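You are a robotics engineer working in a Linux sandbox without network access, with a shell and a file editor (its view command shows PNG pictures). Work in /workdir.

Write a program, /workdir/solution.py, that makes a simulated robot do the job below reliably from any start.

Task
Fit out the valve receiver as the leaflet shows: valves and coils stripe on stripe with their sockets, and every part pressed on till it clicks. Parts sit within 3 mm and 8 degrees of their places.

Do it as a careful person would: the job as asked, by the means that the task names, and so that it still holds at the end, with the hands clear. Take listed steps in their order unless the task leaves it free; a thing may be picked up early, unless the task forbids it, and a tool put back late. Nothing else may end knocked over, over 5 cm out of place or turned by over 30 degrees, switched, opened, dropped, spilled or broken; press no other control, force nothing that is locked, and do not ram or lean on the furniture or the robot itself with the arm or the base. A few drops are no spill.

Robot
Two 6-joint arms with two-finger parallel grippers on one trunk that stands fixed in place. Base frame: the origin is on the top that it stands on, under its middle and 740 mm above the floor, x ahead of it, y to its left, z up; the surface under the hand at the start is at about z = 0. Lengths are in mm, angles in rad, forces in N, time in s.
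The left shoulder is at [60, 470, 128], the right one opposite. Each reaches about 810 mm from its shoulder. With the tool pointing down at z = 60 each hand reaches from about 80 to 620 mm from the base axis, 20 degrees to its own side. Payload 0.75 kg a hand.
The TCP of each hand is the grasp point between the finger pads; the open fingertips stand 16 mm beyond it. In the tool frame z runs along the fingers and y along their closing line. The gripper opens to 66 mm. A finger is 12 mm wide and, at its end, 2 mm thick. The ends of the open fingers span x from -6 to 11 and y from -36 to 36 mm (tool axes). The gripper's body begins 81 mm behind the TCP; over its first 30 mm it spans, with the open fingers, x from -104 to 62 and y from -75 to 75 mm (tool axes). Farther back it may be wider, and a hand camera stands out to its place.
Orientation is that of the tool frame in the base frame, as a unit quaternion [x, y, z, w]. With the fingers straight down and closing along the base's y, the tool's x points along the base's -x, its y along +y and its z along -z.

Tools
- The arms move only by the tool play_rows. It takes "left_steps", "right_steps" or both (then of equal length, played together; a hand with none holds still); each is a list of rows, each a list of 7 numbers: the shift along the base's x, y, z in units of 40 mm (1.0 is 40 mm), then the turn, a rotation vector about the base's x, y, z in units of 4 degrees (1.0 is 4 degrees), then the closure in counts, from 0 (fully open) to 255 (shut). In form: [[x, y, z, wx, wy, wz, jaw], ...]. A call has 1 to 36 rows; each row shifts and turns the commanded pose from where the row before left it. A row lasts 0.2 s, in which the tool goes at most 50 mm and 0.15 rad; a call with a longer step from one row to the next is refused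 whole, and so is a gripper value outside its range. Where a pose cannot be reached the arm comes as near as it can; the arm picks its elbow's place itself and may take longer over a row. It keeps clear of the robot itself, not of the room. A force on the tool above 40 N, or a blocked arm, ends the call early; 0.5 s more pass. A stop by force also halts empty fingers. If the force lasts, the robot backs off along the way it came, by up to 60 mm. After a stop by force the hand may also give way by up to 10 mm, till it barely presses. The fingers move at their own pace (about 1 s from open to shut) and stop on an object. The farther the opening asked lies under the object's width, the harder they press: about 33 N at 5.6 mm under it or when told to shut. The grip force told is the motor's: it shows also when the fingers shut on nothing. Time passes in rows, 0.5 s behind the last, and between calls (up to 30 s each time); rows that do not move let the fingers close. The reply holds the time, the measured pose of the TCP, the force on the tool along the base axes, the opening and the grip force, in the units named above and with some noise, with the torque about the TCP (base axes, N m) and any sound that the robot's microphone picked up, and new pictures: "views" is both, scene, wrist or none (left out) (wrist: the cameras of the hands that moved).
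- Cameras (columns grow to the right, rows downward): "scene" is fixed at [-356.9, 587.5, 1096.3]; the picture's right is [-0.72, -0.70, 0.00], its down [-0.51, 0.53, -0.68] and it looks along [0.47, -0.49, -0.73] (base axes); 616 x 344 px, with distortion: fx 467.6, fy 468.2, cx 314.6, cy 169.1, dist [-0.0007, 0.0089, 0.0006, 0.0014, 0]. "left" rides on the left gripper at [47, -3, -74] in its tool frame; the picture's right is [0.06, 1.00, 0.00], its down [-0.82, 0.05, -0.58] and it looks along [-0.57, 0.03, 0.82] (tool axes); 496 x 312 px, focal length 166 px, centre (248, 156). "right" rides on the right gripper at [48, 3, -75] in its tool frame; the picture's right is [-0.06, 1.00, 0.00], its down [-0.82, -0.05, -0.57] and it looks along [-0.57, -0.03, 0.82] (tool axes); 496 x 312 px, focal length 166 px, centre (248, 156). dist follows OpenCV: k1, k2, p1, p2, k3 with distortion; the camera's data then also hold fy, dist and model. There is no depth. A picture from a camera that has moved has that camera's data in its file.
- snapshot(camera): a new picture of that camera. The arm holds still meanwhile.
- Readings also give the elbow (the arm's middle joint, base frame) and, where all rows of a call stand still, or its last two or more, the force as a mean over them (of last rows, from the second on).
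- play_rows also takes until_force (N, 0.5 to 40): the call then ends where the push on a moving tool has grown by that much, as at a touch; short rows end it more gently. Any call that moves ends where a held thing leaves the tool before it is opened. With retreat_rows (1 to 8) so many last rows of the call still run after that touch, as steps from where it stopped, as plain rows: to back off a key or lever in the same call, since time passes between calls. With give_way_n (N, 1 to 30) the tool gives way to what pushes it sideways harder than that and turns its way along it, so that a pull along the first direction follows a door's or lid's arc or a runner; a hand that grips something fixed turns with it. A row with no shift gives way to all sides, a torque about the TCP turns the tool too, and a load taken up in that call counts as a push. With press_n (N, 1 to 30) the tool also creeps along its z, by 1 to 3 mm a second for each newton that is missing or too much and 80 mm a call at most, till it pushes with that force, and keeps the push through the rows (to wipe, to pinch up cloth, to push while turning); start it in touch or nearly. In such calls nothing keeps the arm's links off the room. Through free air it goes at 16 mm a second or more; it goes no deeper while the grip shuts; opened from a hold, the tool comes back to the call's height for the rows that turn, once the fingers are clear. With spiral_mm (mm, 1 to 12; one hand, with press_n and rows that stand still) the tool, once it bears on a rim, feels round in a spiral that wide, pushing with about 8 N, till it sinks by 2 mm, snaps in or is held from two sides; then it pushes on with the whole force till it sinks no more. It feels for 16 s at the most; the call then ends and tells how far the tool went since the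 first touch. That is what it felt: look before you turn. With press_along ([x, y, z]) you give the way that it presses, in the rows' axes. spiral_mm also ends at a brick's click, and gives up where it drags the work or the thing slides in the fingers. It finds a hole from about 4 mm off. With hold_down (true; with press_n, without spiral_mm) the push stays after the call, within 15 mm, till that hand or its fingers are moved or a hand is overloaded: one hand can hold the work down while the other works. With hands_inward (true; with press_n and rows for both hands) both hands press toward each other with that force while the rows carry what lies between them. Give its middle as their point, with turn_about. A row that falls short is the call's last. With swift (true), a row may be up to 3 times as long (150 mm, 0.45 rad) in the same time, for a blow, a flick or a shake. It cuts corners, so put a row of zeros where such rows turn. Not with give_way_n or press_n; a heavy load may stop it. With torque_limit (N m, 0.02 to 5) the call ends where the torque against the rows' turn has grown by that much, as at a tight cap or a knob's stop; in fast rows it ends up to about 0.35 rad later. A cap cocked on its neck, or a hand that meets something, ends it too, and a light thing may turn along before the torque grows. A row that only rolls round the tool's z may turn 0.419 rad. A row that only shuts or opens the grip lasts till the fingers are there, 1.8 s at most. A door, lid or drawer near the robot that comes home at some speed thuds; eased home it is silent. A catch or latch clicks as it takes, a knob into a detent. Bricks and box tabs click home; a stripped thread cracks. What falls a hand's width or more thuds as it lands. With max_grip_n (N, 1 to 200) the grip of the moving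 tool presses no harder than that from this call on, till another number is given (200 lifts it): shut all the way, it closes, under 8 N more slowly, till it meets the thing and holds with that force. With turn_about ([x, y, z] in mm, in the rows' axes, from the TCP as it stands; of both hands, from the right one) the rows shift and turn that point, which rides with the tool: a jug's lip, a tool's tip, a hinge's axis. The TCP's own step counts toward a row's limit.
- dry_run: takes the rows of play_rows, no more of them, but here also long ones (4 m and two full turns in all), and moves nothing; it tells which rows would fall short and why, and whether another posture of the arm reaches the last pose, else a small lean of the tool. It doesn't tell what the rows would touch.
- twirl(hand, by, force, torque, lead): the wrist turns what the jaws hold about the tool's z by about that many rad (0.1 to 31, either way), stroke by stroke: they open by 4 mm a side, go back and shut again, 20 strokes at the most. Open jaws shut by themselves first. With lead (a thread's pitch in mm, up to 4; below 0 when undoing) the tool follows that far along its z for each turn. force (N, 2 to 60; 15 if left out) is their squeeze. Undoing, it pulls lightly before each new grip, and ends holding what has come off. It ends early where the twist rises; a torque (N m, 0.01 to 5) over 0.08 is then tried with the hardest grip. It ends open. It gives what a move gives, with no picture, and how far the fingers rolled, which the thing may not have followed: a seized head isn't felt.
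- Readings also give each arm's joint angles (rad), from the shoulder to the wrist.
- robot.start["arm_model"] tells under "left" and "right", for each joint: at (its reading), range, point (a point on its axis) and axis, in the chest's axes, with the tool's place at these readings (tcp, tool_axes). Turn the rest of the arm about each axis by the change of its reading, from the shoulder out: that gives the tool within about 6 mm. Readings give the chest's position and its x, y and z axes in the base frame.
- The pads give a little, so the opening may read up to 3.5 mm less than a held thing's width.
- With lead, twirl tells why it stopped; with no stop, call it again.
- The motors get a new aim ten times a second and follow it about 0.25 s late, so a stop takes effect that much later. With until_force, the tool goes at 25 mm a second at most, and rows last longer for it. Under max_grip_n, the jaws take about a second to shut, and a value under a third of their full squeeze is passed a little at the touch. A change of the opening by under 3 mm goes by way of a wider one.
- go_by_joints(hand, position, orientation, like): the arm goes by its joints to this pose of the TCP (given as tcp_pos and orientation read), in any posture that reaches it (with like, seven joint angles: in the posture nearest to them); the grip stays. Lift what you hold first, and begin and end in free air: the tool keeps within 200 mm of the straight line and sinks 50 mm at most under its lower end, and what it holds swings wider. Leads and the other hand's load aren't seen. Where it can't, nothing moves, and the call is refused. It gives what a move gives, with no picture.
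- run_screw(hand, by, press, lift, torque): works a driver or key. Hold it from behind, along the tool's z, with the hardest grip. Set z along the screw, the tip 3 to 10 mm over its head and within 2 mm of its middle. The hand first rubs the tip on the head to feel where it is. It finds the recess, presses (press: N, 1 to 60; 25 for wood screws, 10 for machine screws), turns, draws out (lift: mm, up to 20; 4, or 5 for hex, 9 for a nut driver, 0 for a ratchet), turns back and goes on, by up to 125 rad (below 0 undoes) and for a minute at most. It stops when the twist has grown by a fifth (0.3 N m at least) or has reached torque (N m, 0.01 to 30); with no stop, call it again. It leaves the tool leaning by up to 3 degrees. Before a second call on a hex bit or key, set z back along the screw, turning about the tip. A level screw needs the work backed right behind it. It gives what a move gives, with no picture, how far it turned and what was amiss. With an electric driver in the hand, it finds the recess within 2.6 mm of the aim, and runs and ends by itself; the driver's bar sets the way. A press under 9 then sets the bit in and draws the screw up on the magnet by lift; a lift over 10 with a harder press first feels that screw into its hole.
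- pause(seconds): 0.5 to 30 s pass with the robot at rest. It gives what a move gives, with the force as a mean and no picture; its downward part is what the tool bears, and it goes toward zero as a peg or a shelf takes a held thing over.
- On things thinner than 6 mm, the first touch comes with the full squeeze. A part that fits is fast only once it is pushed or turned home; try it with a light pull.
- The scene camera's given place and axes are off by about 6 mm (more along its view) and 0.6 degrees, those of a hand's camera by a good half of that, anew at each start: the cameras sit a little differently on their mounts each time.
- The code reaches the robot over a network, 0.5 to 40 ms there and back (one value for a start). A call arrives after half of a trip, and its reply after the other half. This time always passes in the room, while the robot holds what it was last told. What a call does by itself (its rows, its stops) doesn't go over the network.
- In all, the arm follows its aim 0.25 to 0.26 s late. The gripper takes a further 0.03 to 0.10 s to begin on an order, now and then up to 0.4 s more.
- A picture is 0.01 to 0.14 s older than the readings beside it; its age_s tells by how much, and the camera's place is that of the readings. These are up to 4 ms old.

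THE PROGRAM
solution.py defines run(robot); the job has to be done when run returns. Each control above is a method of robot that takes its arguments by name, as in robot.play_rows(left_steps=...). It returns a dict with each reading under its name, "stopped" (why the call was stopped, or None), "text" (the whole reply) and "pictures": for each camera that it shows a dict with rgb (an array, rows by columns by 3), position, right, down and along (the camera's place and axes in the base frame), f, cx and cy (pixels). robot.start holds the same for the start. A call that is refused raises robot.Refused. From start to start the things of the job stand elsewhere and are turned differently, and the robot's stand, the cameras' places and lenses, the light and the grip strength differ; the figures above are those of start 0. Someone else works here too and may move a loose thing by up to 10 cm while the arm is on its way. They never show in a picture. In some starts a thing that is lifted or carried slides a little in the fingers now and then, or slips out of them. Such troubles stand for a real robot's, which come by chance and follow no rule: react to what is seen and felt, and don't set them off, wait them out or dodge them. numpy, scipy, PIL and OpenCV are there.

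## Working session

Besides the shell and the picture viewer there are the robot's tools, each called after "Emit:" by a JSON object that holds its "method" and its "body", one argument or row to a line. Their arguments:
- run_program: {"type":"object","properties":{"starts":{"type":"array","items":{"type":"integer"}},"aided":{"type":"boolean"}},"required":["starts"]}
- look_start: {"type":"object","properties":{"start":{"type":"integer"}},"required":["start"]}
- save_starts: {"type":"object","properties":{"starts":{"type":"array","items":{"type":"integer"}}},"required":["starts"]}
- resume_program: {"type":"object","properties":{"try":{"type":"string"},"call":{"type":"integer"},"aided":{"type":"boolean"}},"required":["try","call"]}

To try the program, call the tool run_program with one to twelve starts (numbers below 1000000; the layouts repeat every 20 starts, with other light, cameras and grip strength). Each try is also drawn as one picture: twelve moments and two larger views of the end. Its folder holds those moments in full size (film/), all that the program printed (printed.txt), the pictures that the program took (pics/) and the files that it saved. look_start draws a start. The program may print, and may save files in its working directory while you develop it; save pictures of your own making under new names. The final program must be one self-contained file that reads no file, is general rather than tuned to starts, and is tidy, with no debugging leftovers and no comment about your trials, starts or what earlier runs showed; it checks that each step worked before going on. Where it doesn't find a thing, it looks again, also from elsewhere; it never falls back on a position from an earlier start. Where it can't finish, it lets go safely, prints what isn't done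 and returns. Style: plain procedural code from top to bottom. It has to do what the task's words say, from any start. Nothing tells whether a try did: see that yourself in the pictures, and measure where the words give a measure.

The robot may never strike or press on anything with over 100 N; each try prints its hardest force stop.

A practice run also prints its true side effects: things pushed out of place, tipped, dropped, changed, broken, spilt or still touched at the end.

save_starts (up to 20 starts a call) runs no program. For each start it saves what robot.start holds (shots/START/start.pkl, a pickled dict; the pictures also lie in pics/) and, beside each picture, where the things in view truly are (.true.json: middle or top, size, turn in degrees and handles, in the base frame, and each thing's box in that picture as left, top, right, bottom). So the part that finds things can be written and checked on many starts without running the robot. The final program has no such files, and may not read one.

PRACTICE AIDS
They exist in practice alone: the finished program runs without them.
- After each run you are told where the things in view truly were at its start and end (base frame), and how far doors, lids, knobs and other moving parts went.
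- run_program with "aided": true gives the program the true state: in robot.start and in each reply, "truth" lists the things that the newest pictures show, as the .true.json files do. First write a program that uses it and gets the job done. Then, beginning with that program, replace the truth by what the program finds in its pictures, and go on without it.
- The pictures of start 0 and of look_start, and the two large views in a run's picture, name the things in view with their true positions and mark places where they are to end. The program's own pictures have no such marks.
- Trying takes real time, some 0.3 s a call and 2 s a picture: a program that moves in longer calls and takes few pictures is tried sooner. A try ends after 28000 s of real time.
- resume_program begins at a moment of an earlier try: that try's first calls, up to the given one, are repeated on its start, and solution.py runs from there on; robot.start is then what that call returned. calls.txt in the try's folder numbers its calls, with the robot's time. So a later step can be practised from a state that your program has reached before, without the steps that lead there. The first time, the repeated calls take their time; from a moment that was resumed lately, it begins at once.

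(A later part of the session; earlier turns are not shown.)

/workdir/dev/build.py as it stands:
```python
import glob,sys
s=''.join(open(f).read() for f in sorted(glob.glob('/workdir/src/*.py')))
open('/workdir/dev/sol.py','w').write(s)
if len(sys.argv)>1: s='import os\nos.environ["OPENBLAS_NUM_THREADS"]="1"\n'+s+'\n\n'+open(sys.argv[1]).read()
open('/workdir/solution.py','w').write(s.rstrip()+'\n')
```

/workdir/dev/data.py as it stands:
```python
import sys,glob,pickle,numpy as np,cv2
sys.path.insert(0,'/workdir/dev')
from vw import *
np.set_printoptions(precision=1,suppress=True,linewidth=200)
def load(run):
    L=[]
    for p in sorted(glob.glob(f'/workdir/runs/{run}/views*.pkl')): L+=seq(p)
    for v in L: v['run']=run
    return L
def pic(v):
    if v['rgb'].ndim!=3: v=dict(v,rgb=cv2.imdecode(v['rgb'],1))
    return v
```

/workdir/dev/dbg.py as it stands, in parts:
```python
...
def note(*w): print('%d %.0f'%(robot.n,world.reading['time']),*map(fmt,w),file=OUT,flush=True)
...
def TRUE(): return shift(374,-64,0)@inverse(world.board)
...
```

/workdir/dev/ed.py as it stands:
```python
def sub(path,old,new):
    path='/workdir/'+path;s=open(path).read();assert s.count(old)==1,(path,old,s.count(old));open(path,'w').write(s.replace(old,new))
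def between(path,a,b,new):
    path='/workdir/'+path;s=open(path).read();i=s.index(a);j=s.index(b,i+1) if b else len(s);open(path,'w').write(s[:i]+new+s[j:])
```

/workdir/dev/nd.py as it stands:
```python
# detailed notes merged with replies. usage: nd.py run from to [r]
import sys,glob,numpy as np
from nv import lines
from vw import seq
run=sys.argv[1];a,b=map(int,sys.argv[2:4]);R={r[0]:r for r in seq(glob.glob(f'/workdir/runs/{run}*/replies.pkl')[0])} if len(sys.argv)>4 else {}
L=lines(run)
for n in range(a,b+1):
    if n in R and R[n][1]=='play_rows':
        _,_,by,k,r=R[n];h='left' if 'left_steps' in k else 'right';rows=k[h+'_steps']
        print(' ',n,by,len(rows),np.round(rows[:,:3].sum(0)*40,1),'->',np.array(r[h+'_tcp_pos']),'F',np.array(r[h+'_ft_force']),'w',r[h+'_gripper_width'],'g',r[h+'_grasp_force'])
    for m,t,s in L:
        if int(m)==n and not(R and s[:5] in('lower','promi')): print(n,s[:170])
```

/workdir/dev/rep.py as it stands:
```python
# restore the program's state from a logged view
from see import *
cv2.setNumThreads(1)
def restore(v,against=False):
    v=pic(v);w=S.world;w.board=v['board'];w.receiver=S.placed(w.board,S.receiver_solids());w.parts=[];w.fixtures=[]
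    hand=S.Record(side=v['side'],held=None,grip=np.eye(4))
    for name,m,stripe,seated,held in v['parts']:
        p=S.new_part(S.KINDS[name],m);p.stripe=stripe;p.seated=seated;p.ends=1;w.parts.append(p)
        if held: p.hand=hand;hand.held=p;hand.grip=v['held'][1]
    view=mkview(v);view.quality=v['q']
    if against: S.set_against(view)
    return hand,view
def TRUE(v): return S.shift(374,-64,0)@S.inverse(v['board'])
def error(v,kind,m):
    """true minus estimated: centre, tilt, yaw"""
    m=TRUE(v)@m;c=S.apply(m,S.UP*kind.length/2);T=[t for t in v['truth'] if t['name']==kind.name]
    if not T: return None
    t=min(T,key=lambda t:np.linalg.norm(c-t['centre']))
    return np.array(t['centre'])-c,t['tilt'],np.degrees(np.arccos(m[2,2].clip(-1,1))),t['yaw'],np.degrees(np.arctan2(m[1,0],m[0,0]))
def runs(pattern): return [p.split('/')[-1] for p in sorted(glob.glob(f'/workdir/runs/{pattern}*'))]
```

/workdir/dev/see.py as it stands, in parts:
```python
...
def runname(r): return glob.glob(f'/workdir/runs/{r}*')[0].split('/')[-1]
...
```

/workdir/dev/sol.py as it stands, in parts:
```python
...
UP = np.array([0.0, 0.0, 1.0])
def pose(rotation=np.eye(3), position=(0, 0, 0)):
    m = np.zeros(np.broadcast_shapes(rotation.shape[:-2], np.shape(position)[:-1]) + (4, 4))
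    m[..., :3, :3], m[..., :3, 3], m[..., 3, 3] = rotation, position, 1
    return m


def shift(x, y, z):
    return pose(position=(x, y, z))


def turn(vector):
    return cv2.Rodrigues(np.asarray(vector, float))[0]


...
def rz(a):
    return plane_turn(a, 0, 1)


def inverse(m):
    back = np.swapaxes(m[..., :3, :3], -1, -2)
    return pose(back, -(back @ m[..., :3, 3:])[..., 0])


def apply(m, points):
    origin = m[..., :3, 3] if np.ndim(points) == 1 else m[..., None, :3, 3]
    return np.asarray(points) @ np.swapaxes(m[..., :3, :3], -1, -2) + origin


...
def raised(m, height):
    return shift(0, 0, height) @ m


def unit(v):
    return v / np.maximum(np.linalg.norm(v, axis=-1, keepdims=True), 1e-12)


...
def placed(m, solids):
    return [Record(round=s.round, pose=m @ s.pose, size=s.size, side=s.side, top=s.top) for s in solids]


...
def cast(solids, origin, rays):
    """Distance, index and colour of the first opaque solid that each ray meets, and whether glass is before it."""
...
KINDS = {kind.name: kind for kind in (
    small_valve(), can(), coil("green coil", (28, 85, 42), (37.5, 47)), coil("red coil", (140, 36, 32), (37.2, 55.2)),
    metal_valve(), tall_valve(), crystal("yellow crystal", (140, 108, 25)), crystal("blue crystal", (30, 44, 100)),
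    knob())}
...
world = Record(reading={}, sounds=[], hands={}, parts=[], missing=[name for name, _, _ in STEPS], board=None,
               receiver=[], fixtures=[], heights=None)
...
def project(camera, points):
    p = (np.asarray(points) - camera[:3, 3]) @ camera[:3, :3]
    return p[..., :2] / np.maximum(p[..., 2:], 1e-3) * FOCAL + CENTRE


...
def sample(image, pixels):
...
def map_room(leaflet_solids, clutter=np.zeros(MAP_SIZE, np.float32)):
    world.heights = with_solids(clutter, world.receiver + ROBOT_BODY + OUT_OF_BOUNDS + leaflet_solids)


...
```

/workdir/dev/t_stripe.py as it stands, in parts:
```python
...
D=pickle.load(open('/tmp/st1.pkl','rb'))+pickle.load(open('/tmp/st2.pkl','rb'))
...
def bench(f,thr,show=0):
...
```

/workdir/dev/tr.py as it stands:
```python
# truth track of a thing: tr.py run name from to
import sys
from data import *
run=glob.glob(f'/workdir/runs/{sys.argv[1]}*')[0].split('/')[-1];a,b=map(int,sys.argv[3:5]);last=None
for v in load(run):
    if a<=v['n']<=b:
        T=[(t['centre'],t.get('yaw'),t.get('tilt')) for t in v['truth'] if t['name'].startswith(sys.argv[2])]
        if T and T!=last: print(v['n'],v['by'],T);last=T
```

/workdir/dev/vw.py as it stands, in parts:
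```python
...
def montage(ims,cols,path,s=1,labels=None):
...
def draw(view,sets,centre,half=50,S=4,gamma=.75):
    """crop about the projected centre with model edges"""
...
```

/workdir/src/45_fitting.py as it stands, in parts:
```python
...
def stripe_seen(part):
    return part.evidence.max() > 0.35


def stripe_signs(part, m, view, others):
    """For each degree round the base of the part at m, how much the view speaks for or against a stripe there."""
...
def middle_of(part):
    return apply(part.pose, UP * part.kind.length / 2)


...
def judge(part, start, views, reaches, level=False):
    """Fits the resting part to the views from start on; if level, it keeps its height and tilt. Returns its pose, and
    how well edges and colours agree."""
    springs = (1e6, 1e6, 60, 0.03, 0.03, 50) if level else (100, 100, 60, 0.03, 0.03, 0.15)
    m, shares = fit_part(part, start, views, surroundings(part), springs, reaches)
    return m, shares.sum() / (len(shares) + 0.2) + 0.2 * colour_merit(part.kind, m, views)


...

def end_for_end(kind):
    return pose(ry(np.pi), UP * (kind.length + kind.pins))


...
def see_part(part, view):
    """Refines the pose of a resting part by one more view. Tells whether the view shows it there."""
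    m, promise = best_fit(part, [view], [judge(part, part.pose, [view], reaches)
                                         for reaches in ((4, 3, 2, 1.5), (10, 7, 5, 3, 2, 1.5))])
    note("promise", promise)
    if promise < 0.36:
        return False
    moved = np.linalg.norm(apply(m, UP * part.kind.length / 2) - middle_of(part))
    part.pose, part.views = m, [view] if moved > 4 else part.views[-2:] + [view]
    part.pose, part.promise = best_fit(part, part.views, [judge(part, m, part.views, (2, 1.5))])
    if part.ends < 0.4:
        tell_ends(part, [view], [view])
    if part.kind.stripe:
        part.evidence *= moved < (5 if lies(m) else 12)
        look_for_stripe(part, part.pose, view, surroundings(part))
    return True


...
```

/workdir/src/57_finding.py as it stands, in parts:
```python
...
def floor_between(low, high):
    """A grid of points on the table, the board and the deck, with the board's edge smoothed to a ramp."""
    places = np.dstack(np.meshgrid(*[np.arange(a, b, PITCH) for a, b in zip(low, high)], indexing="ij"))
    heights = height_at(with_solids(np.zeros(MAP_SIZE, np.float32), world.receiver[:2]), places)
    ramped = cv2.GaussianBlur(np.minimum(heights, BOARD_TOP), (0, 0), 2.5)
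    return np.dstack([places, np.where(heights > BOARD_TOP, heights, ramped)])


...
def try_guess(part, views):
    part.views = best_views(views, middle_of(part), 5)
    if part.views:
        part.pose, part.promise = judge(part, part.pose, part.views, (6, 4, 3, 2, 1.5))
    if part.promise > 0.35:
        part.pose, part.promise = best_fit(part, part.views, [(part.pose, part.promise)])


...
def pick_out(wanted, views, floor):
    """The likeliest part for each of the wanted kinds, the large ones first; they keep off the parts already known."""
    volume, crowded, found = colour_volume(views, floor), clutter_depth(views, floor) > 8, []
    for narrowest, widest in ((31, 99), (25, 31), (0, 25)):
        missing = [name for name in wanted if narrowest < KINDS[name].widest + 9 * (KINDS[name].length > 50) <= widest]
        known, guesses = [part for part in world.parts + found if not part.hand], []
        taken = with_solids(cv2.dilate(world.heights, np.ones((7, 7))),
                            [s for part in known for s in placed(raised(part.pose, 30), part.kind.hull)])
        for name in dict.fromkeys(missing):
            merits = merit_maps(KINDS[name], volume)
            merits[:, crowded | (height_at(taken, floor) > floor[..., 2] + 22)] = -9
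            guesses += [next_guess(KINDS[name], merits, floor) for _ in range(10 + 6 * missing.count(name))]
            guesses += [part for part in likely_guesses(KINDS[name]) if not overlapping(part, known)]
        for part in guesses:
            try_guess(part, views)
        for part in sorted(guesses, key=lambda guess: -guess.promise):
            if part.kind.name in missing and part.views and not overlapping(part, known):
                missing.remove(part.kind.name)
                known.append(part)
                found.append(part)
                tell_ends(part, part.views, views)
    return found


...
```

View /workdir/v/a.png

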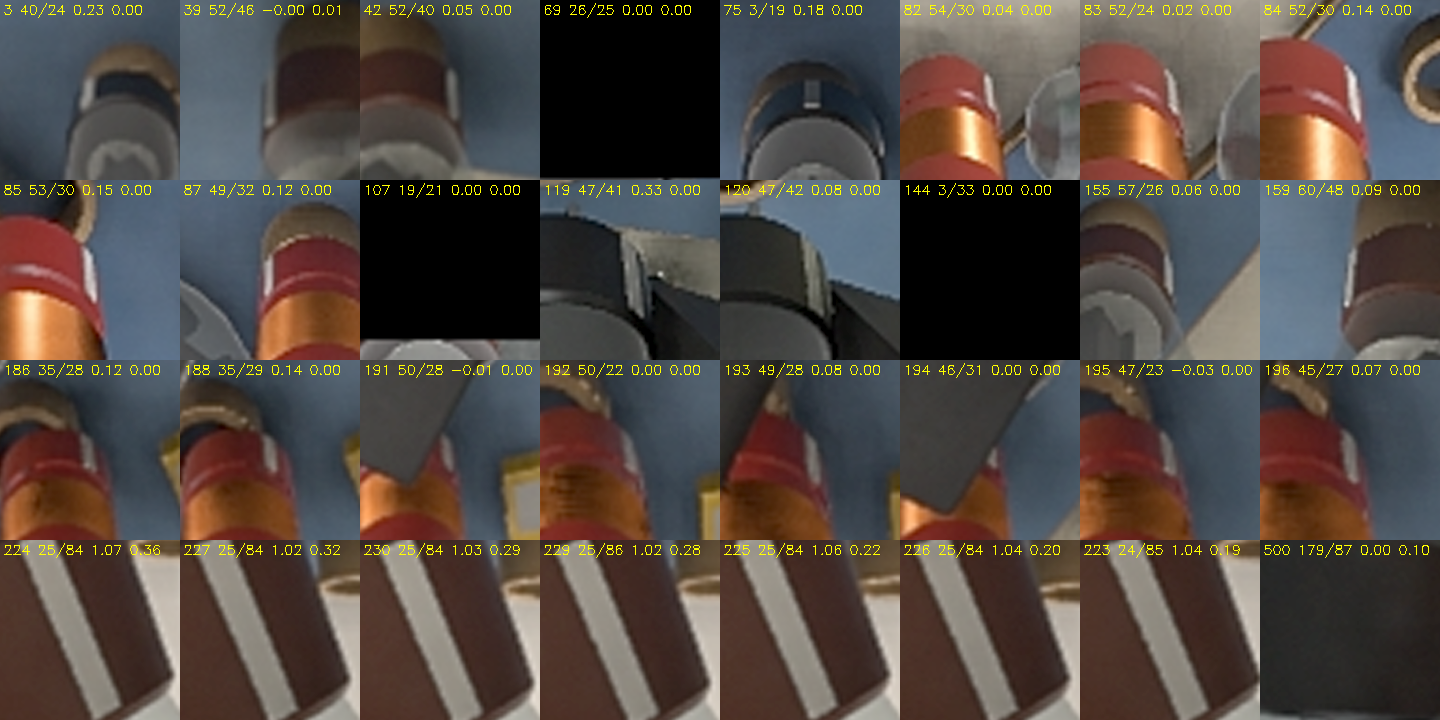

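```bash
cd /workdir/dev; cat > t_stripe2.py <<'E'
from t_stripe import *
from sol import *
P=dict(face=.05,gap=1.6,thr=.2,w=1.6,neg=.4,sm=4)
def signs(part, m, view, others):
    out = rz(np.radians(np.arange(360))) @ [0, -1, 0]
    points = apply(m, out * part.kind.stripe + np.array([18.5, 21, 23.5, 26])[:, None, None] * UP)
    to_camera, pixels = view.camera[:3, 3] - points, project(view.camera, points)
    far, facing = np.linalg.norm(to_camera, axis=2), (unit(to_camera) * (out @ m[:3, :3].T)).sum(2)
    solids = others + placed(m, [s for s in part.kind.solids if s.pose[2, 3] > 30])
    depth = cast(solids, view.camera[:3, 3], -unit(to_camera).reshape(-1, 3))[0].reshape(far.shape)
    seen = (facing > P['face']) & (sample(view.mask, pixels) < 0.5) & (depth > far - 3) & (to_camera @ view.camera[:3, 2] < 0)
    across = unit(pixels[3] - pixels[0])[:, ::-1] * [1, -1]
    width = np.abs(((np.roll(pixels[1], 6, 0) - np.roll(pixels[1], -6, 0)) * across).sum(1))
    gap = across * (0.5 * width + P['gap'])[:, None]
    left, inside, middle, inside2, right = (np.log(15 + (sample(view.image, pixels + k * gap).min(2) * seen).sum(0) / np.maximum(seen.sum(0), 1))
                           for k in (-1, -.25, 0, .25, 1))
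    middle = (inside + middle + inside2) / 3
    ridge = middle - np.maximum(left, right)
    worth = np.minimum(width / P['w'], 1) ** 2 * np.clip(seen.sum(0) - 1, 0, 2) / 2
    s = ridge - P['thr']
    return worth * np.where(s > 0, 1.5 * s, np.maximum(s, -P['thr']) * P['neg'] / P['thr'] * np.clip(facing.mean(0) / 0.3, 0, 1) ** 2)
for a in sys.argv[1:]: k,v=a.split('=');P[k]=float(v)
R=bench(signs,.3)
bad=[int(r[0]) for r in R if r[1]<65 and r[3]<.3 and r[3]!=0][:16]+[int(r[0]) for r in R[np.argsort(-R[:,4]+9*(R[:,3]>R[:,4]+.2))[:16]]];ims=[];lab=[]
for j,i in enumerate(bad):
    o=pic(D[i]);k=S.KINDS[o['kind']];p=S.apply(o['m'],S.rz(o['true']+np.radians(R[i,5])*(j>=len(bad)-16))@[0,-k.stripe,0]+22*S.UP);v=S.Record(rgb=o['rgb'],camera=o['camera'])
    ims.append(draw(v,[],p,24,3.75));lab.append('%d %d/%d %.2f %.2f'%(i,R[i,1],R[i,2],R[i,3],R[i,4]))
montage(ims,8,'/workdir/v/a.png',1,lab)
E
python3 t_stripe2.py | head -20
```

```text
0 20 steep 53 hit 0.87 true [-0.0, 1.05, 1.33] false [0.06, 0.2] neg -0.16 err 1.1
0 20 slant 249 hit 0.96 true [0.77, 1.18, 1.37] false [0.0, 0.43] neg -0.40 err 0.9
20 40 steep 16 hit 0.69 true [-0.08, -0.01, 1.2] false [0.06, 0.11] neg -0.20 err 1.1
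20 40 slant 120 hit 0.94 true [0.0, 0.94, 1.26] false [0.04, 0.45] neg -0.40 err 2.5
40 55 slant 45 hit 0.73 true [-0.18, 0.22, 0.51] false [0.01, 0.05] neg -0.40 err 1.8
55 70 steep 4 hit 0.00 true [-0.0, -0.0, -0.0] false [0.1, 0.1] neg -0.22 
55 70 slant 12 hit 0.25 true [-0.02, -0.0, 0.08] false [-0.0, 0.0] neg -0.40 err 3.6
70 90 steep 2 hit 0.00 true [0.0, 0.0, 0.0] false [-0.0, 0.0] neg -0.28 
70 90 slant 23 hit 0.00 true [0.0, -0.0, 0.0] false [-0.0, 0.2] neg -0.40 
90 181 steep 23 hit 0.00 true [0.0, -0.0, 0.0] false [0.1, 0.27] neg -0.17 
90 181 slant 120 hit 0.00 true [-0.0, -0.0, -0.0] false [0.18, 0.43] neg -0.40 
```

View /workdir/v/a.png

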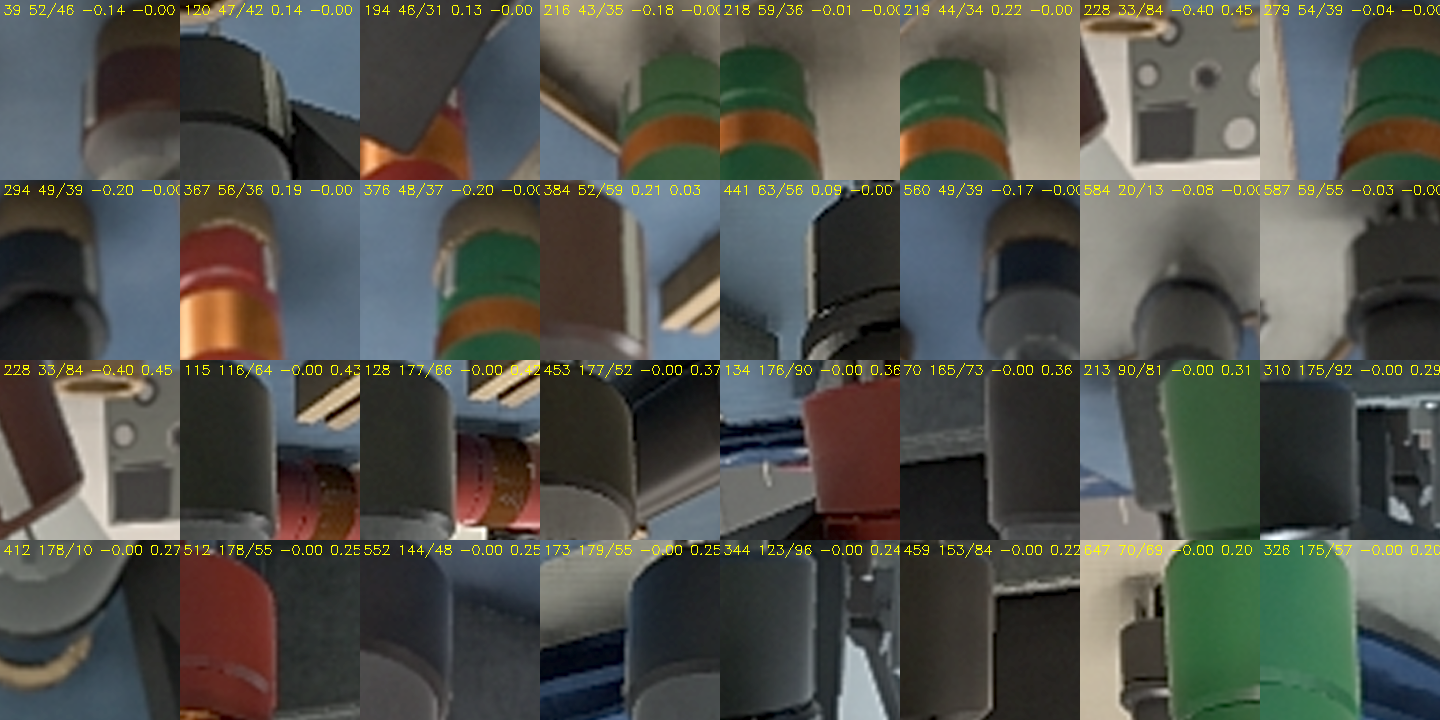

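```bash
cd /workdir/dev; cat > /tmp/e.py <<'E'
import sys;sys.path.insert(0,'/workdir/dev')
from ed import *
between('src/45_fitting.py','def stripe_signs','def look_for_stripe','''def stripe_signs(part, m, view, others):
    """For each degree round the base of the part at m, how much the view speaks for or against a stripe there."""
    out, origin = rz(np.radians(np.arange(360))) @ [0, -1, 0], view.camera[:3, 3]
    points = apply(m, out * part.kind.stripe + np.array([18.5, 21, 23.5, 26])[:, None, None] * UP)
    rays, pixels = unit(points - origin), project(view.camera, points)
    facing = -((rays @ m[:3, :3]) * out).sum(2)
    solids = others + placed(m, [s for s in part.kind.solids if s.pose[2, 3] > 30])
    before = np.linalg.norm(points - origin, axis=2) - cast(solids, origin, rays.reshape(-1, 3))[0].reshape(4, -1)
    seen = (facing > 0.05) & (sample(view.mask, pixels) < 0.5) & (before < 3) & (rays @ view.camera[:3, 2] > 0)
    if not seen.any():
        return np.zeros(360)
    across = unit(pixels[3] - pixels[0])[:, ::-1] * [1, -1]
    width = np.abs(((np.roll(pixels[1], 6, 0) - np.roll(pixels[1], -6, 0)) * across).sum(1))
    gaps = np.array([-1, -0.25, 0, 0.25, 1])[:, None, None, None] * across * (0.5 * width + 1.6)[:, None]
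    white = np.log(15 + (sample(view.image, pixels + gaps).min(3) * seen).sum(1) / np.maximum(seen.sum(0), 1))
    plain = np.maximum(white[[0, 4]].max(0), np.median(white[2, seen.any(0)]) + 0.25)
    ridge = white[1:4].mean(0) - plain - 0.2
    worth = np.minimum(width / 1.6, 1) ** 2 * np.clip(seen.sum(0) - 1, 0, 2) / 2
    squarely = np.clip(facing[1] / np.clip(facing.max(), 0.3, 0.8) * 4 - 2.2, 0, 1)
    return worth * np.where(ridge > 0, 1.5 * ridge, 2 * ridge.clip(-0.2) * squarely)


''')
E
cat ed.py; python3 /tmp/e.py; cd ..; python3 dev/build.py dev/dbg.py; cd dev; sed -i 's/^R=bench(signs,.3)/R=bench(S.stripe_signs,.3)/' t_stripe2.py; python3 t_stripe2.py | head -20
```

```text
def sub(path,old,new):
    path='/workdir/'+path;s=open(path).read();assert s.count(old)==1,(path,old,s.count(old));open(path,'w').write(s.replace(old,new))
def between(path,a,b,new):
    path='/workdir/'+path;s=open(path).read();i=s.index(a);j=s.index(b,i+1) if b else len(s);open(path,'w').write(s[:i]+new+s[j:])
0 20 steep 53 hit 0.75 true [-0.15, 0.37, 0.8] false [-0.0, 0.01] neg -0.16 err 1.0
0 20 slant 249 hit 0.91 true [0.03, 0.56, 0.84] false [0.0, 0.31] neg -0.17 err 1.2
20 40 steep 16 hit 0.62 true [-0.1, -0.02, 0.78] false [-0.0, 0.01] neg -0.25 err 1.0
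20 40 slant 120 hit 0.88 true [0.0, 0.58, 0.84] false [0.0, 0.12] neg -0.40 err 2.7
40 55 slant 45 hit 0.64 true [0.0, 0.14, 0.38] false [-0.0, 0.03] neg -0.40 err 1.8
55 70 steep 4 hit 0.00 true [0.0, -0.0, -0.0] false [-0.0, 0.0] neg -0.29 
55 70 slant 12 hit 0.25 true [-0.0, -0.0, 0.08] false [-0.0, 0.0] neg -0.40 err 3.6
70 90 steep 2 hit 0.00 true [0.0, 0.0, 0.0] false [-0.0, 0.0] neg -0.40 
70 90 slant 23 hit 0.00 true [0.0, -0.0, 0.0] false [0.0, 0.0] neg -0.40 
90 181 steep 23 hit 0.00 true [0.0, -0.0, 0.0] false [-0.0, 0.0] neg -0.15 
90 181 slant 120 hit 0.00 true [-0.0, -0.0, -0.0] false [0.07, 0.43] neg -0.40 
```

```bash
cd /workdir/dev; for v in "30 0.25" "30 0.1" "50 0.0"; do set -- $v; sed -E "s/np.median\(white\[2, seen.any\(0\)\]\) \+ 0.25/np.percentile(white[2, seen.any(0)], $1) + $2/" sol.py > /tmp/solx.py; cat > /tmp/tx.py <<'E'
import sys;sys.path.insert(0,'/workdir/dev')
from t_stripe import *
import solx
import io,contextlib
with contextlib.redirect_stdout(io.StringIO()): R=bench(solx.stripe_signs,.3)
print([round((R[(R[:,1]>=a)&(R[:,1]<b)&(R[:,3]!=0),3]>.3).mean(),2) for a,b in((0,20),(20,40),(40,55),(55,70))],[(int(r[0]),round(r[4],2)) for r in R[np.argsort(-R[:,4]+9*(R[:,3]>R[:,4]+.2))[:6]]])
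E
python3 /tmp/tx.py 2>&1 | sed 's/np.float64//g'; done; python3 t_stripe2.py > /dev/null
```

```text
[(0.96), (0.96), (0.89), (0.38)] [(228, (0.45)), (115, (0.43)), (128, (0.42)), (134, (0.36)), (70, (0.36)), (213, (0.31))]
[(0.99), (0.96), (0.86), (0.38)] [(228, (0.45)), (115, (0.43)), (128, (0.42)), (453, (0.37)), (134, (0.36)), (70, (0.36))]
[(0.98), (0.96), (0.84), (0.38)] [(115, (0.43)), (128, (0.42)), (453, (0.37)), (134, (0.36)), (70, (0.36)), (213, (0.31))]
```

```bash
cd /workdir/dev; cat > /tmp/e.py <<'E'
import sys;sys.path.insert(0,'/workdir/dev')
from ed import *
between('src/45_fitting.py','    plain = np.maximum(white[[0, 4]]','def look_for_stripe','''    ridge, square = white[1:4].mean(0) - white[[0, 4]].max(0) - 0.2, facing[1] / np.clip(facing.max(), 0.25, 0.8)
    worth = np.minimum(width / 1.6, 1) ** 2 * np.clip(seen.sum(0) - 1, 0, 2) / 2
    return worth * np.where(ridge > 0, 1.5 * ridge * np.clip(4 * square - 1, 0, 1),
                            2 * ridge.clip(-0.2) * np.clip(4 * square - 2.4, 0, 1))


''')
sub('src/45_fitting.py','''    if not seen.any():
        return np.zeros(360)
''','')
E
python3 /tmp/e.py; cd ..; python3 dev/build.py dev/dbg.py; cd dev; cp sol.py /tmp/solx.py; python3 /tmp/tx.py 2>&1 | sed 's/np.float64//g'; python3 t_stripe2.py | head -12
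```

```text
[(0.99), (0.97), (0.84), (0.22)] [(228, (0.45)), (213, (0.25)), (310, (0.24)), (344, (0.19)), (519, (0.19)), (128, (0.15))]
0 20 steep 53 hit 0.87 true [-0.0, 1.05, 1.33] false [0.04, 0.2] neg -0.08 err 1.1
0 20 slant 249 hit 0.96 true [0.77, 1.18, 1.37] false [0.0, 0.29] neg -0.09 err 0.9
20 40 steep 16 hit 0.69 true [-0.13, -0.0, 1.2] false [0.06, 0.09] neg -0.24 err 1.1
20 40 slant 120 hit 0.94 true [0.0, 0.94, 1.26] false [0.01, 0.45] neg -0.37 err 2.5
40 55 slant 45 hit 0.71 true [0.0, 0.22, 0.5] false [-0.0, 0.02] neg -0.40 err 1.4
55 70 steep 4 hit 0.00 true [0.0, -0.0, -0.0] false [0.1, 0.1] neg -0.40 
55 70 slant 12 hit 0.17 true [-0.0, -0.0, 0.01] false [-0.0, 0.0] neg -0.40 err 5.2
70 90 steep 2 hit 0.00 true [0.0, 0.0, -0.0] false [-0.0, 0.0] neg -0.40 
70 90 slant 23 hit 0.00 true [0.0, -0.0, 0.0] false [-0.0, 0.08] neg -0.40 
90 181 steep 23 hit 0.00 true [0.0, -0.0, 0.0] false [0.06, 0.08] neg -0.27 
90 181 slant 120 hit 0.00 true [-0.0, -0.0, -0.0] false [0.03, 0.25] neg -0.40 
```

```bash
cd /workdir/dev; cat > /tmp/e.py <<'E'
import sys;sys.path.insert(0,'/workdir/dev')
from ed import *
sub('src/45_fitting.py','part.evidence.max() > 0.35','part.evidence.max() > 0.4')
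sub('src/45_fitting.py','def end_for_end(kind):','''def cocked_fit(part, views, fit):
    """The fit, or a clearly better one with the part cocked to a side, as when it rests on a rim or on another part."""
    middle = shift(0, 0, part.kind.length / 2)
    starts = [raised(fit[0] @ middle @ pose(turn(rz(a) @ [0.33, 0, 0])) @ inverse(middle), 5)
              for a in np.radians(np.arange(0, 360, 60))]
    cocked = max((judge(part, start, views, (8, 6, 4, 3, 2, 1.5)) for start in starts), key=lambda other: other[1])
    return cocked if cocked[1] > fit[1] + 0.08 else fit


def end_for_end(kind):''')
sub('src/57_finding.py','''        for part in guesses:
            try_guess(part, views)
''','''        for part in guesses:
            try_guess(part, views)
        for name in dict.fromkeys(missing):
            best = sorted((part for part in guesses if part.kind.name == name), key=lambda guess: -guess.promise)
            for part in best[:3] if best[missing.count(name) - 1].promise < 0.6 else ():
                if part.promise > 0.15:
                    part.pose, part.promise = cocked_fit(part, part.views, (part.pose, part.promise))
''')
sub('src/45_fitting.py','''    note("promise", promise)
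''','''    if 0.15 < promise < 0.4:
        m, promise = cocked_fit(part, [view], (m, promise))
    note("promise", promise)
''')
E
python3 /tmp/e.py; cd ..; python3 dev/build.py dev/dbg.py; cd dev; cat > t_find.py <<'E'
# t_find.py run name a b x y [half]
from rep import *
import time
run=runname(sys.argv[1]);name=sys.argv[2];a,b,x,y=map(int,sys.argv[3:7]);V=[v for v in load(run) if a<=v['n']<=b];h=int(sys.argv[7]) if len(sys.argv)>7 else 150
views=[restore(v,True)[1] for v in V];S.map_room([]);S.world.parts=[p for p in S.world.parts if p.kind.name!=name or p.seated]
t=time.time();F=S.pick_out([name],views,S.floor_between(np.array([x-h,y-h]),np.array([x+h,y+h])))
for p in F: print(len(views),'views %.0fs'%(time.time()-t),S.apply(TRUE(V[0]),S.middle_of(p)),p.pose[:3,2].round(2).tolist(),'promise %.2f'%p.promise,'ends %.2f'%p.ends)
if F:
    p=F[0];montage([draw(w,[(S.placed(p.pose,p.kind.solids),[],(0,255,0))],S.middle_of(p),60,2.5) for w in p.views],5,'/workdir/v/a.png')
E
python3 t_find.py 021_start48 "tall valve" 437 449 356 -258;python3 t_find.py 021_start48 "tall valve" 437 459 356 -258;python3 t_find.py 021_start48 "tall valve" 470 503 356 -258
```

```text
5 views 6s [ 368.7 -248.8   71.5] [0.31, -0.14, 0.94] promise 0.81 ends 1.00
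9 views 8s [ 368.6 -249.1   71.4] [0.32, -0.14, 0.94] promise 0.76 ends 1.00
16 views 8s [ 368.5 -248.9   71.7] [0.32, -0.14, 0.94] promise 0.72 ends 1.00
```

```bash
cd /workdir/dev; python3 nd.py 021_start50 317 425 | grep -vE "promise|lower" | cut -c1-200 | head -40; python3 tr.py 021_start50 "red coil" 290 430 | head
```

```text
317 choice red coil 19.36 left (173,215,21 h-90 l-38 r0) 61.86
319 seen [2.2 -2.6 0.0] [-1.5 0.0 -7.8] stripe 0.00 0.00 0.67
321 seen [-9.9 3.8 -4.3] [1.3 0.0 6.9] stripe 0.00 0.00 0.67
321 choice red coil 22.25 right (165,221,22 h89 l44 r0) 61.76
324 seen [-0.4 0.9 -0.4] [-1.8 0.0 1.0] stripe 0.00 1.00 0.67
326 seen [-0.4 0.2 3.1] [0.3 -0.0 -1.1] stripe 0.00 2.00 0.67
326 pick open 62.00 pose [165.3 292.4 15.0] [-0.02 -1.00 0.03]
327 swoop [-4.1 4.0 13.8] [0.3 -0.3 0.3] 2.00
328 swoop [1.7 -1.4 1.3] [-0.1 -0.1 -0.2] 1.80
329 swoop [-3.2 0.9 5.6] [0.1 0.1 0.2] 2.40
330 swoop [0.6 -1.2 2.1] [-0.1 0.1 0.1] 1.60
333 shut 28.90 expected 30
334 lift [-0.8 -2.5 -0.7] -3.10
335 lift [0.9 4.0 15.6] -5.90
337    true held [-1.3 -1.3 1.9] -1.00 92
337 share 0.60 0.39
337 grip 0.00 29.00 [-15.2 0.4 73.9] [0.32 0.01 -0.95] stripe 0.00 2.00
337 target 19.20 False [379.0 -314.0 11.0] [0.00 0.00 1.00]
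338 !! play_rows stopped in row 10 (right hand): the held thing left the tool; the commanded pose is now the measured one thud, thud
339    true held [-60.9 -289.8 -245.6] 23.00 89
341 LOST red coil [192.9 229.8 12.9]
355 picked [[red coil [201.7 330.7 14.5] 0.30 0.03]]
360 picked [[red coil [201.4 330.4 13.5] 0.31 0.02]]
366 picked [[red coil [201.7 330.6 14.4] 0.31 0.02]]
371 picked [[red coil [201.7 330.6 14.4] 0.31 0.03]]
406 picked [[red coil [242.4 310.8 18.3] 0.27 0.02]]
411 picked [[red coil [80.5 -82.8 14.9] 0.77 0.19]]
411 choice red coil 36.67 right (90,-102,21 h-63 l-9 r0) 24.53
413 seen [0.4 0.3 -1.2] [0.4 0.2 -0.1] stripe 0.00 9.00 0.41
415 seen [0.2 -0.1 -0.5] [0.5 0.2 0.1] stripe 0.00 8.00 0.41
415 pick open 62.00 pose [98.9 -118.4 13.7] [-0.44 0.90 0.00]
416 swoop [1.0 -0.8 9.5] [0.1 -0.2 -0.2] 2.50
419 shut 28.60 expected 30
420 lift [-1.0 -6.7 10.6] -7.50
422    true held [-0.7 0.6 2.5] -153.00 88
422 share 0.67 0.67
422 grip 0.44 28.60 [-16.4 -0.3 3.3] [0.99 0.00 0.16] stripe 0.00 8.00
422 target 34.13 False [192.3 -270.3 16.5] [-0.71 0.71 0.00]
424    true held [-0.5 -0.4 1.3] -134.00 89
424 share 0.68 0.68
297 leave_seated/press_home [([222.0, -13.0, 24.0], 82.0, 88)]
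309 check_grip/pick_up [([223.0, -16.0, 111.0], 83.0, 88)]
311 check_grip/put_down [([162.0, 243.0, 55.0], 0.0, 85)]
319 still_there/move_part [([155.0, 248.0, 16.0], 0.0, 89)]
337 check_grip/pick_up [([159.0, 262.0, 102.0], -1.0, 92)]
339 check_grip/carry_on [([122.0, -62.0, 16.0], 23.0, 89)]
344 look_over/survey [([70.0, -84.0, 16.0], -153.0, 89)]
422 check_grip/pick_up [([73.0, -83.0, 84.0], -153.0, 88)]
424 check_grip/put_down [([152.0, -246.0, 41.0], -134.0, 89)]
```

```bash
cd /workdir/dev; for s in 46 47 63; do python3 nv.py 021_start$s | cut -c1-200 | grep -vE "^[0-9]+ (screeni|fluted).*FIT.*left\[" | head -40; done
```

```text
 P49(0.89 0.83 0.81 0.81 0.80 0.76 0.81 0.59 0.81 0.66 0.72 0.53) P56(0.68 0.49) P67(0.59) #0
67 small v 13l: . . o60ssll shut-3^ g |79 ring13 g slllll down
90 small v 4l: . . o62ssll shut-3^ g |103 FIT4 g ssllllp!pO . left[-0.7 -0.1 0.1] #1
117 small v 14r: . . o60ssl shut+1^^ g |130 ring16 g ssllll down
141 small v 2r: . . o62sll shut-0^ g |153 FIT3 g sslllll!pO . left[-0.4 0.1 0.1] #2
230 red coi 19r: . . o62ssl shut-1^ g |242 ring20 g.41 sllll down
251 red coi 10r: .
254 red coi 11r: .
256 red coi 11r: .
259 red coi 12r: . . o65ssll shut-1^ g |271 FIT15 g ssllllpp!pO . left[0.6 0.2 -2.1] #5
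286 green c 21r: . . o48sll shut-2^ g |297 ring14 g slllll down
307 green c 4r: .40
310 green c 2r: .51
312 green c 3r: .43
315 green c 3r: .51 . o65ssl shut-0^ g |326 FIT2 g ssllllll!pO . left[0.6 0.1 -1.7] #6
342 tall va 14r: . . o61sll shut+4
352 tall va 17r: . . o66sll shut-2^ g |363 ring12 g sllll down
372 tall va 7r: .47
375 tall va 7r: .
377 tall va 4r: .
380 tall va 3r: .53 .40 o66sll shut+1^ g |391 FIT3 g ssllll!pO . left[-0.7 -0.2 0.1] #7
405 black m 9r: .
407 black m 4r: .
409 black m 4r: . .53 o65ssll shut-0^ g |421 FIT5 g ssllllppp~Oppp~OpppppO^ g sslllppp~Oppppp~OppppppO^ g ssllrrr g ssslllp!p !!None popO!O . left[-0.6 -0.5 0.1] #8
511 yellow  10r: . . o52sll shut-1^ g |522 FIT5 g slll!pO .27 left[0.0 0.0 0.0] #9
534 blue cr 8r: . . o54sll shut-0^^ g |546 FIT5 g slll!pO .44 left[-1.6 0.3 0.3] #10
 P49(0.90 0.89 0.83 0.83 0.80 0.78 0.78 0.60 0.88 0.84 0.80 0.49) P61(0.79 0.53) P67(0.50) P78(0.51) #early
78 red coi 44r: . #early
80 red coi 49r: . . o51ssll shut-2^ g |92 lay35 g slll down #0
100 small v 1l: .
103 small v 2l: .
105 small v 2l: . . o62ssl shut-1^ g |116 FIT1 g sllll!pO . left[-0.5 -0.0 0.1] #1
128 small v 21l: . . o60sll shut+1^ g |139 ring17 g ssllll down
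149 small v 9l: . . o62ssl shut-1^ g |160 FIT9 g ssll!pO . left[-1.3 0.9 0.1] #2
238 red coi 20r: . . o48ssl shut-2^ g |250 ring20 g ssllll down
260 red coi 10r: . . o65sll shut-1^ g |272 FIT11 g sllllpp!pO . left[-0.4 0.4 -1.7] #5
287 green c 4r: .
289 green c 5r: .51 .41 o65
294 green c 7r: . . o65
299 green c 9r: . . o65ssl shut-0^ g |310 FIT4 g ssllllppp!pO . left[-0.4 -0.1 0.1] #6
327 tall va 16r: . . o65sll shut-0^ g |338 ring15 g.42 slllll down
348 tall va 3r: .44
351 tall va 7r: . . o66ssl shut-3^ g |362 FIT7 g sllp!pO . left[-0.8 -0.0 0.1] #7
373 black m 34r: . . o44ssl shut-2^ g |384 lay29 g sll down
391 black m 14r: . . o58sll shut-2^ g |402 ring14 g sllll down
411 black m 4r: .
414 black m 6r: .
416 black m 5r: .
419 black m 6r: .
421 black m 6r: . . o65ssl shut-2^ g |432 FIT7 g ssllllp!pO . left[-0.8 -0.5 0.1] #8
447 yellow  22r: .49 .46 o58ssl shut+21
457 yellow  28r: .30
459 LOST yellow crystal [502.6 -321.6 13.9] P470(0.56) P475(0.61)
475 LOST yellow crystal [503.2 -319.2 10.9] P486(0.55) P492(0.85)
492 yellow  49r: . . o58ssl shut-1^ g |503 lay16 g slll down
511 yellow  2r: . . o38sll shut-0^ g |522 FIT2 g slll!pO . left[0.9 -0.1 -0.5] #9
534 blue cr 5r: . . o52sll shut-0^ g |545 FIT5 g slllrrr!pO . left[0.0 0.0 -0.3] #10
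587 fluted  6l: .05
589 LOST fluted knob [290.7 185.4 19.5] P601(0.87)
 P50(0.92 0.89 0.87 0.87 0.81 0.80 0.79 0.76 0.91 0.83 0.90 0.38) P61(0.55) P66(0.55) #0
66 small v 11l: . . o60sl shut-2^ g |76 ring11 g slllll down
86 small v 1l: . . o62ssll shut-0^ g |99 FIT1 g sslll!pO . left[-0.5 0.1 0.1] #1
111 small v 13r: . . o60ssl shut-2^^ g |124 ring13 g slllll down
134 small v 3r: . . o62ssl shut-2^ g |146 FIT3 g slllp!pO . left[-0.3 0.1 0.1] #2
225 red coi 18r: . . o65ssll shut-1^^^^^^^^^^ g |251 ring19 g sllll down
260 red coi 9r: -0.11
263 LOST red coil [383.2 -348.0 51.0] P275(0.94)
275 red coi 26r: . . o42ssl shut+0^ g |286 ring20 g slllll down
296 red coi 11r: . . o65ssl shut-2^ g |307 FIT12 g slllpp!p !!None popOppp~OppppppO !!None pop^ g NOTFREE g |338 ring19 g sllll down
347 red coi 10r: . . o65ssl shut-0^ g |358 FIT12 g g |361 ring18 g slllll down
371 red coi 12r: .
374 red coi 14r: .
377 red coi 14r: .
380 red coi 14r: . . o51ssl shut+0^ g |391 FIT14 g slllllp!pO . left[0.4 0.0 -1.2] #5
405 green c 18r: -0.07
407 LOST green coil [340.8 -355.7 23.6] P418(0.84)
418 green c 19r: . . o51ssl shut+3^ g |429 ring13 g ssllll down
439 green c 2r: .
442 green c 3r: .44
445 green c 3r: .46 . o65slll shut-0^ g |457 FIT2 g ssllll!pO . left[0.7 0.1 -1.4] #6
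470 tall va 35r: . . o60sll shut+1^ g.39 |481 ring20 g NOTFREE g |484 ring1011ll
490 LOST tall valve [185.9 -333.4 12.4] P501(0.83)
501 tall va 17r: . . o66sll shut-3^ g |512 ring15 g sslll down
522 tall va 5r: .
525 tall va 4r: .53
527 tall va 7r: .54 . o66ssll shut-3^ g |540 FIT7 g slllll!pO .54 left[-0.6 0.3 0.1] #7
553 black m 5r: .
555 black m 4r: .
557 black m 4r: .
560 black m 4r: . . o65ssl shut-0^ g |571 FIT4 g slll!l !!None popO!O . left[3.6 -2.1 -3.5] #8
585 yellow  20r: . . o52sll shut-0^ g |596 lay16 g sll down
603 yellow  2r: . . o38slll shut-0^ g |615 FIT2 g slll!pO . left[1.1 0.1 -0.7] #9
627 blue cr 10r: . . o27sll shut-1^ g |638 FIT4 g ssll!pO . left[0.9 0.4 -0.4] #10
650 fluted  1l: -0.23
653 LOST fluted knob [95.3 132.0 10.5] P666(0.91)
```

```bash
cd /workdir/dev; python3 nd.py 021_start46 421 511 | grep -vE "promise|lower|share|lift" | cut -c1-150 | head -75
```

```text
421    true held [0.7 -1.7 4.2] 13.00 1
421 grip 0.24 29.80 [11.7 -0.3 30.2] [-0.48 -0.00 -0.88] stripe 1.36 12.92
421 target 5.42 True [368.5 -112.1 61.0] [0.00 0.00 1.00]
423    true held [-2.1 0.1 3.7] -89.00 5
423 grip 0.38 29.80 [11.3 -0.2 30.4] [-0.48 -0.00 -0.88] stripe 1.43 12.87
423 line up (364,-113,92 h17 l28 r0) True
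424 swoop [-0.8 -1.0 6.1] [-0.1 0.1 -0.3] 1.60
425 swoop [0.1 -0.6 4.7] [-0.1 0.0 -0.2] 2.10
430 push [0.1 -0.0 -1.9] [-0.2 -0.1 -0.1] 8.90 []
431 push [0.1 -0.2 -1.9] [-0.2 -0.2 0.0] 8.30 []
432 push [-0.0 -0.2 -2.0] [-0.2 0.1 0.1] 14.40 []
433 loose [0.0 -0.1 -2.0] [-0.3 0.1 0.3] 12.50 []
435 opened [4.1 0.4 0.3] []
437 push [-0.2 0.1 0.0] [0.1 -0.1 -0.3] 6.90 []
438 push [-0.1 -0.1 -0.0] [0.1 -0.2 -0.4] 10.50 []
439 push [-0.1 0.0 -0.1] [-0.1 0.3 -0.2] 14.60 []
440 loose [0.0 -0.2 -0.0] [-0.1 0.2 -0.1] 15.10 []
442 opened [4.2 0.4 0.4] []
444 push [-0.1 0.0 0.0] [0.0 -0.1 -0.3] 3.10 []
445 push [-0.0 -0.0 -0.0] [-0.1 -0.0 -0.1] 8.80 []
446 push [0.0 0.0 -0.0] [-0.2 -0.0 -0.1] 12.50 []
447 push [0.1 0.0 -0.0] [-0.3 0.1 -0.3] 17.60 []
448 push [0.4 0.2 -0.1] [-0.2 0.0 -0.2] 21.10 []
450 opened [4.0 1.1 0.6] []
454    true held [-0.3 0.6 1.0] -89.00 2
454 grip 0.41 29.70 [14.8 0.2 28.2] [-0.50 -0.01 -0.86] stripe 1.60 12.93
454 line up (367,-112,92 h17 l30 r0) True
455 swoop [-0.8 3.4 23.5] [1.3 -0.7 0.3] 2.40
456 swoop [0.7 -0.2 3.2] [0.0 0.0 -0.3] 1.90
460 push [0.2 0.2 -2.0] [-0.0 0.0 -0.3] 7.10 []
461 push [0.1 0.1 -2.0] [-0.4 -0.0 -0.1] 10.00 []
462 push [0.2 0.1 -2.0] [0.1 0.1 -0.2] 12.10 []
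463 loose [0.3 -0.1 -2.1] [0.1 0.2 -0.1] 10.50 []
465 opened [0.6 -0.2 0.5] []
467 push [0.5 -0.2 0.0] [-0.3 -0.1 0.1] 8.60 []
468 push [0.4 -0.4 -0.1] [-0.4 0.1 -0.2] 8.30 []
469 push [0.6 -0.3 -0.1] [-0.0 -0.1 -0.5] 10.90 []
470 push [0.6 -0.4 -0.1] [-0.0 -0.1 -0.4] 13.80 []
471 push [0.5 -0.5 -0.1] [-0.0 0.0 -0.4] 17.60 []
472 loose [0.6 -0.6 -0.1] [-0.1 0.1 -0.2] 18.10 []
474 opened [2.6 -2.5 0.6] []
476 push [-0.5 -0.0 0.3] [-0.2 -0.2 -0.2] -2.00 []
477 push [-0.2 0.0 -0.3] [-0.2 0.2 0.0] 5.60 []
478 push [-0.1 0.0 -0.3] [0.0 0.2 -0.4] 9.50 []
479 push [-0.1 0.0 -0.3] [0.1 0.4 -0.5] 10.40 []
480 push [0.2 0.1 -0.4] [0.1 0.1 -0.3] 14.40 []
481 push [0.2 0.1 -0.3] [-0.0 0.1 -0.4] 20.40 []
483 opened [2.3 -1.0 1.5] []
487    true held [-0.2 -0.6 1.0] -89.00 3
487 grip 0.40 29.60 [16.9 0.5 28.6] [-0.52 -0.02 -0.86] stripe 1.57 12.79
487 line up (370,-111,94 h16 l31 r-1) True
488 swoop [-0.6 3.3 24.2] [1.5 -0.7 0.4] 1.70
489 swoop [-0.3 -0.0 3.0] [-0.0 0.2 -0.1] 1.10
492 rub [1.0 0.9 13.5] [-0.0 -0.8 0.2] 9.30
493 rub [-1.1 -0.2 10.8] [-0.4 -0.1 0.1] 7.50
494 rub [-1.5 0.2 8.8] [-0.2 0.3 0.4] 4.50
496    true held [-1.9 0.7 0.4] -92.00 2
496 grip 0.40 29.80 [17.2 0.1 27.9] [-0.52 -0.00 -0.85] stripe 1.38 11.54
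496 line up (366,-112,93 h17 l31 r0) True
497 swoop [1.0 4.0 23.9] [1.8 -0.8 -0.4] 3.50
498 swoop [1.5 -0.8 4.3] [0.0 -0.2 0.2] 1.50
499 swoop [-1.2 -0.2 3.9] [-0.2 0.1 0.2] 1.20
503 push [0.1 0.1 -2.9] [-0.3 0.0 -0.0] 1.40 []
504 !! play_rows None snap
504 push [0.2 0.4 -4.1] [0.2 -0.0 -0.9] 3.70 [snap]
505 !! play_rows None pop
506 opened [2.4 0.7 -0.7] [snap pop]
507 !! play_rows None snap
508 opened [2.4 0.8 -0.7] [snap pop snap]
511 left [-0.6 -0.5 0.1] [0.0 -0.0 0.0]
511 STEP 8 yellow crystal
511 choice yellow crystal 9.54 right (157,-261,17 h-96 l-8 r-2) 23.67
```

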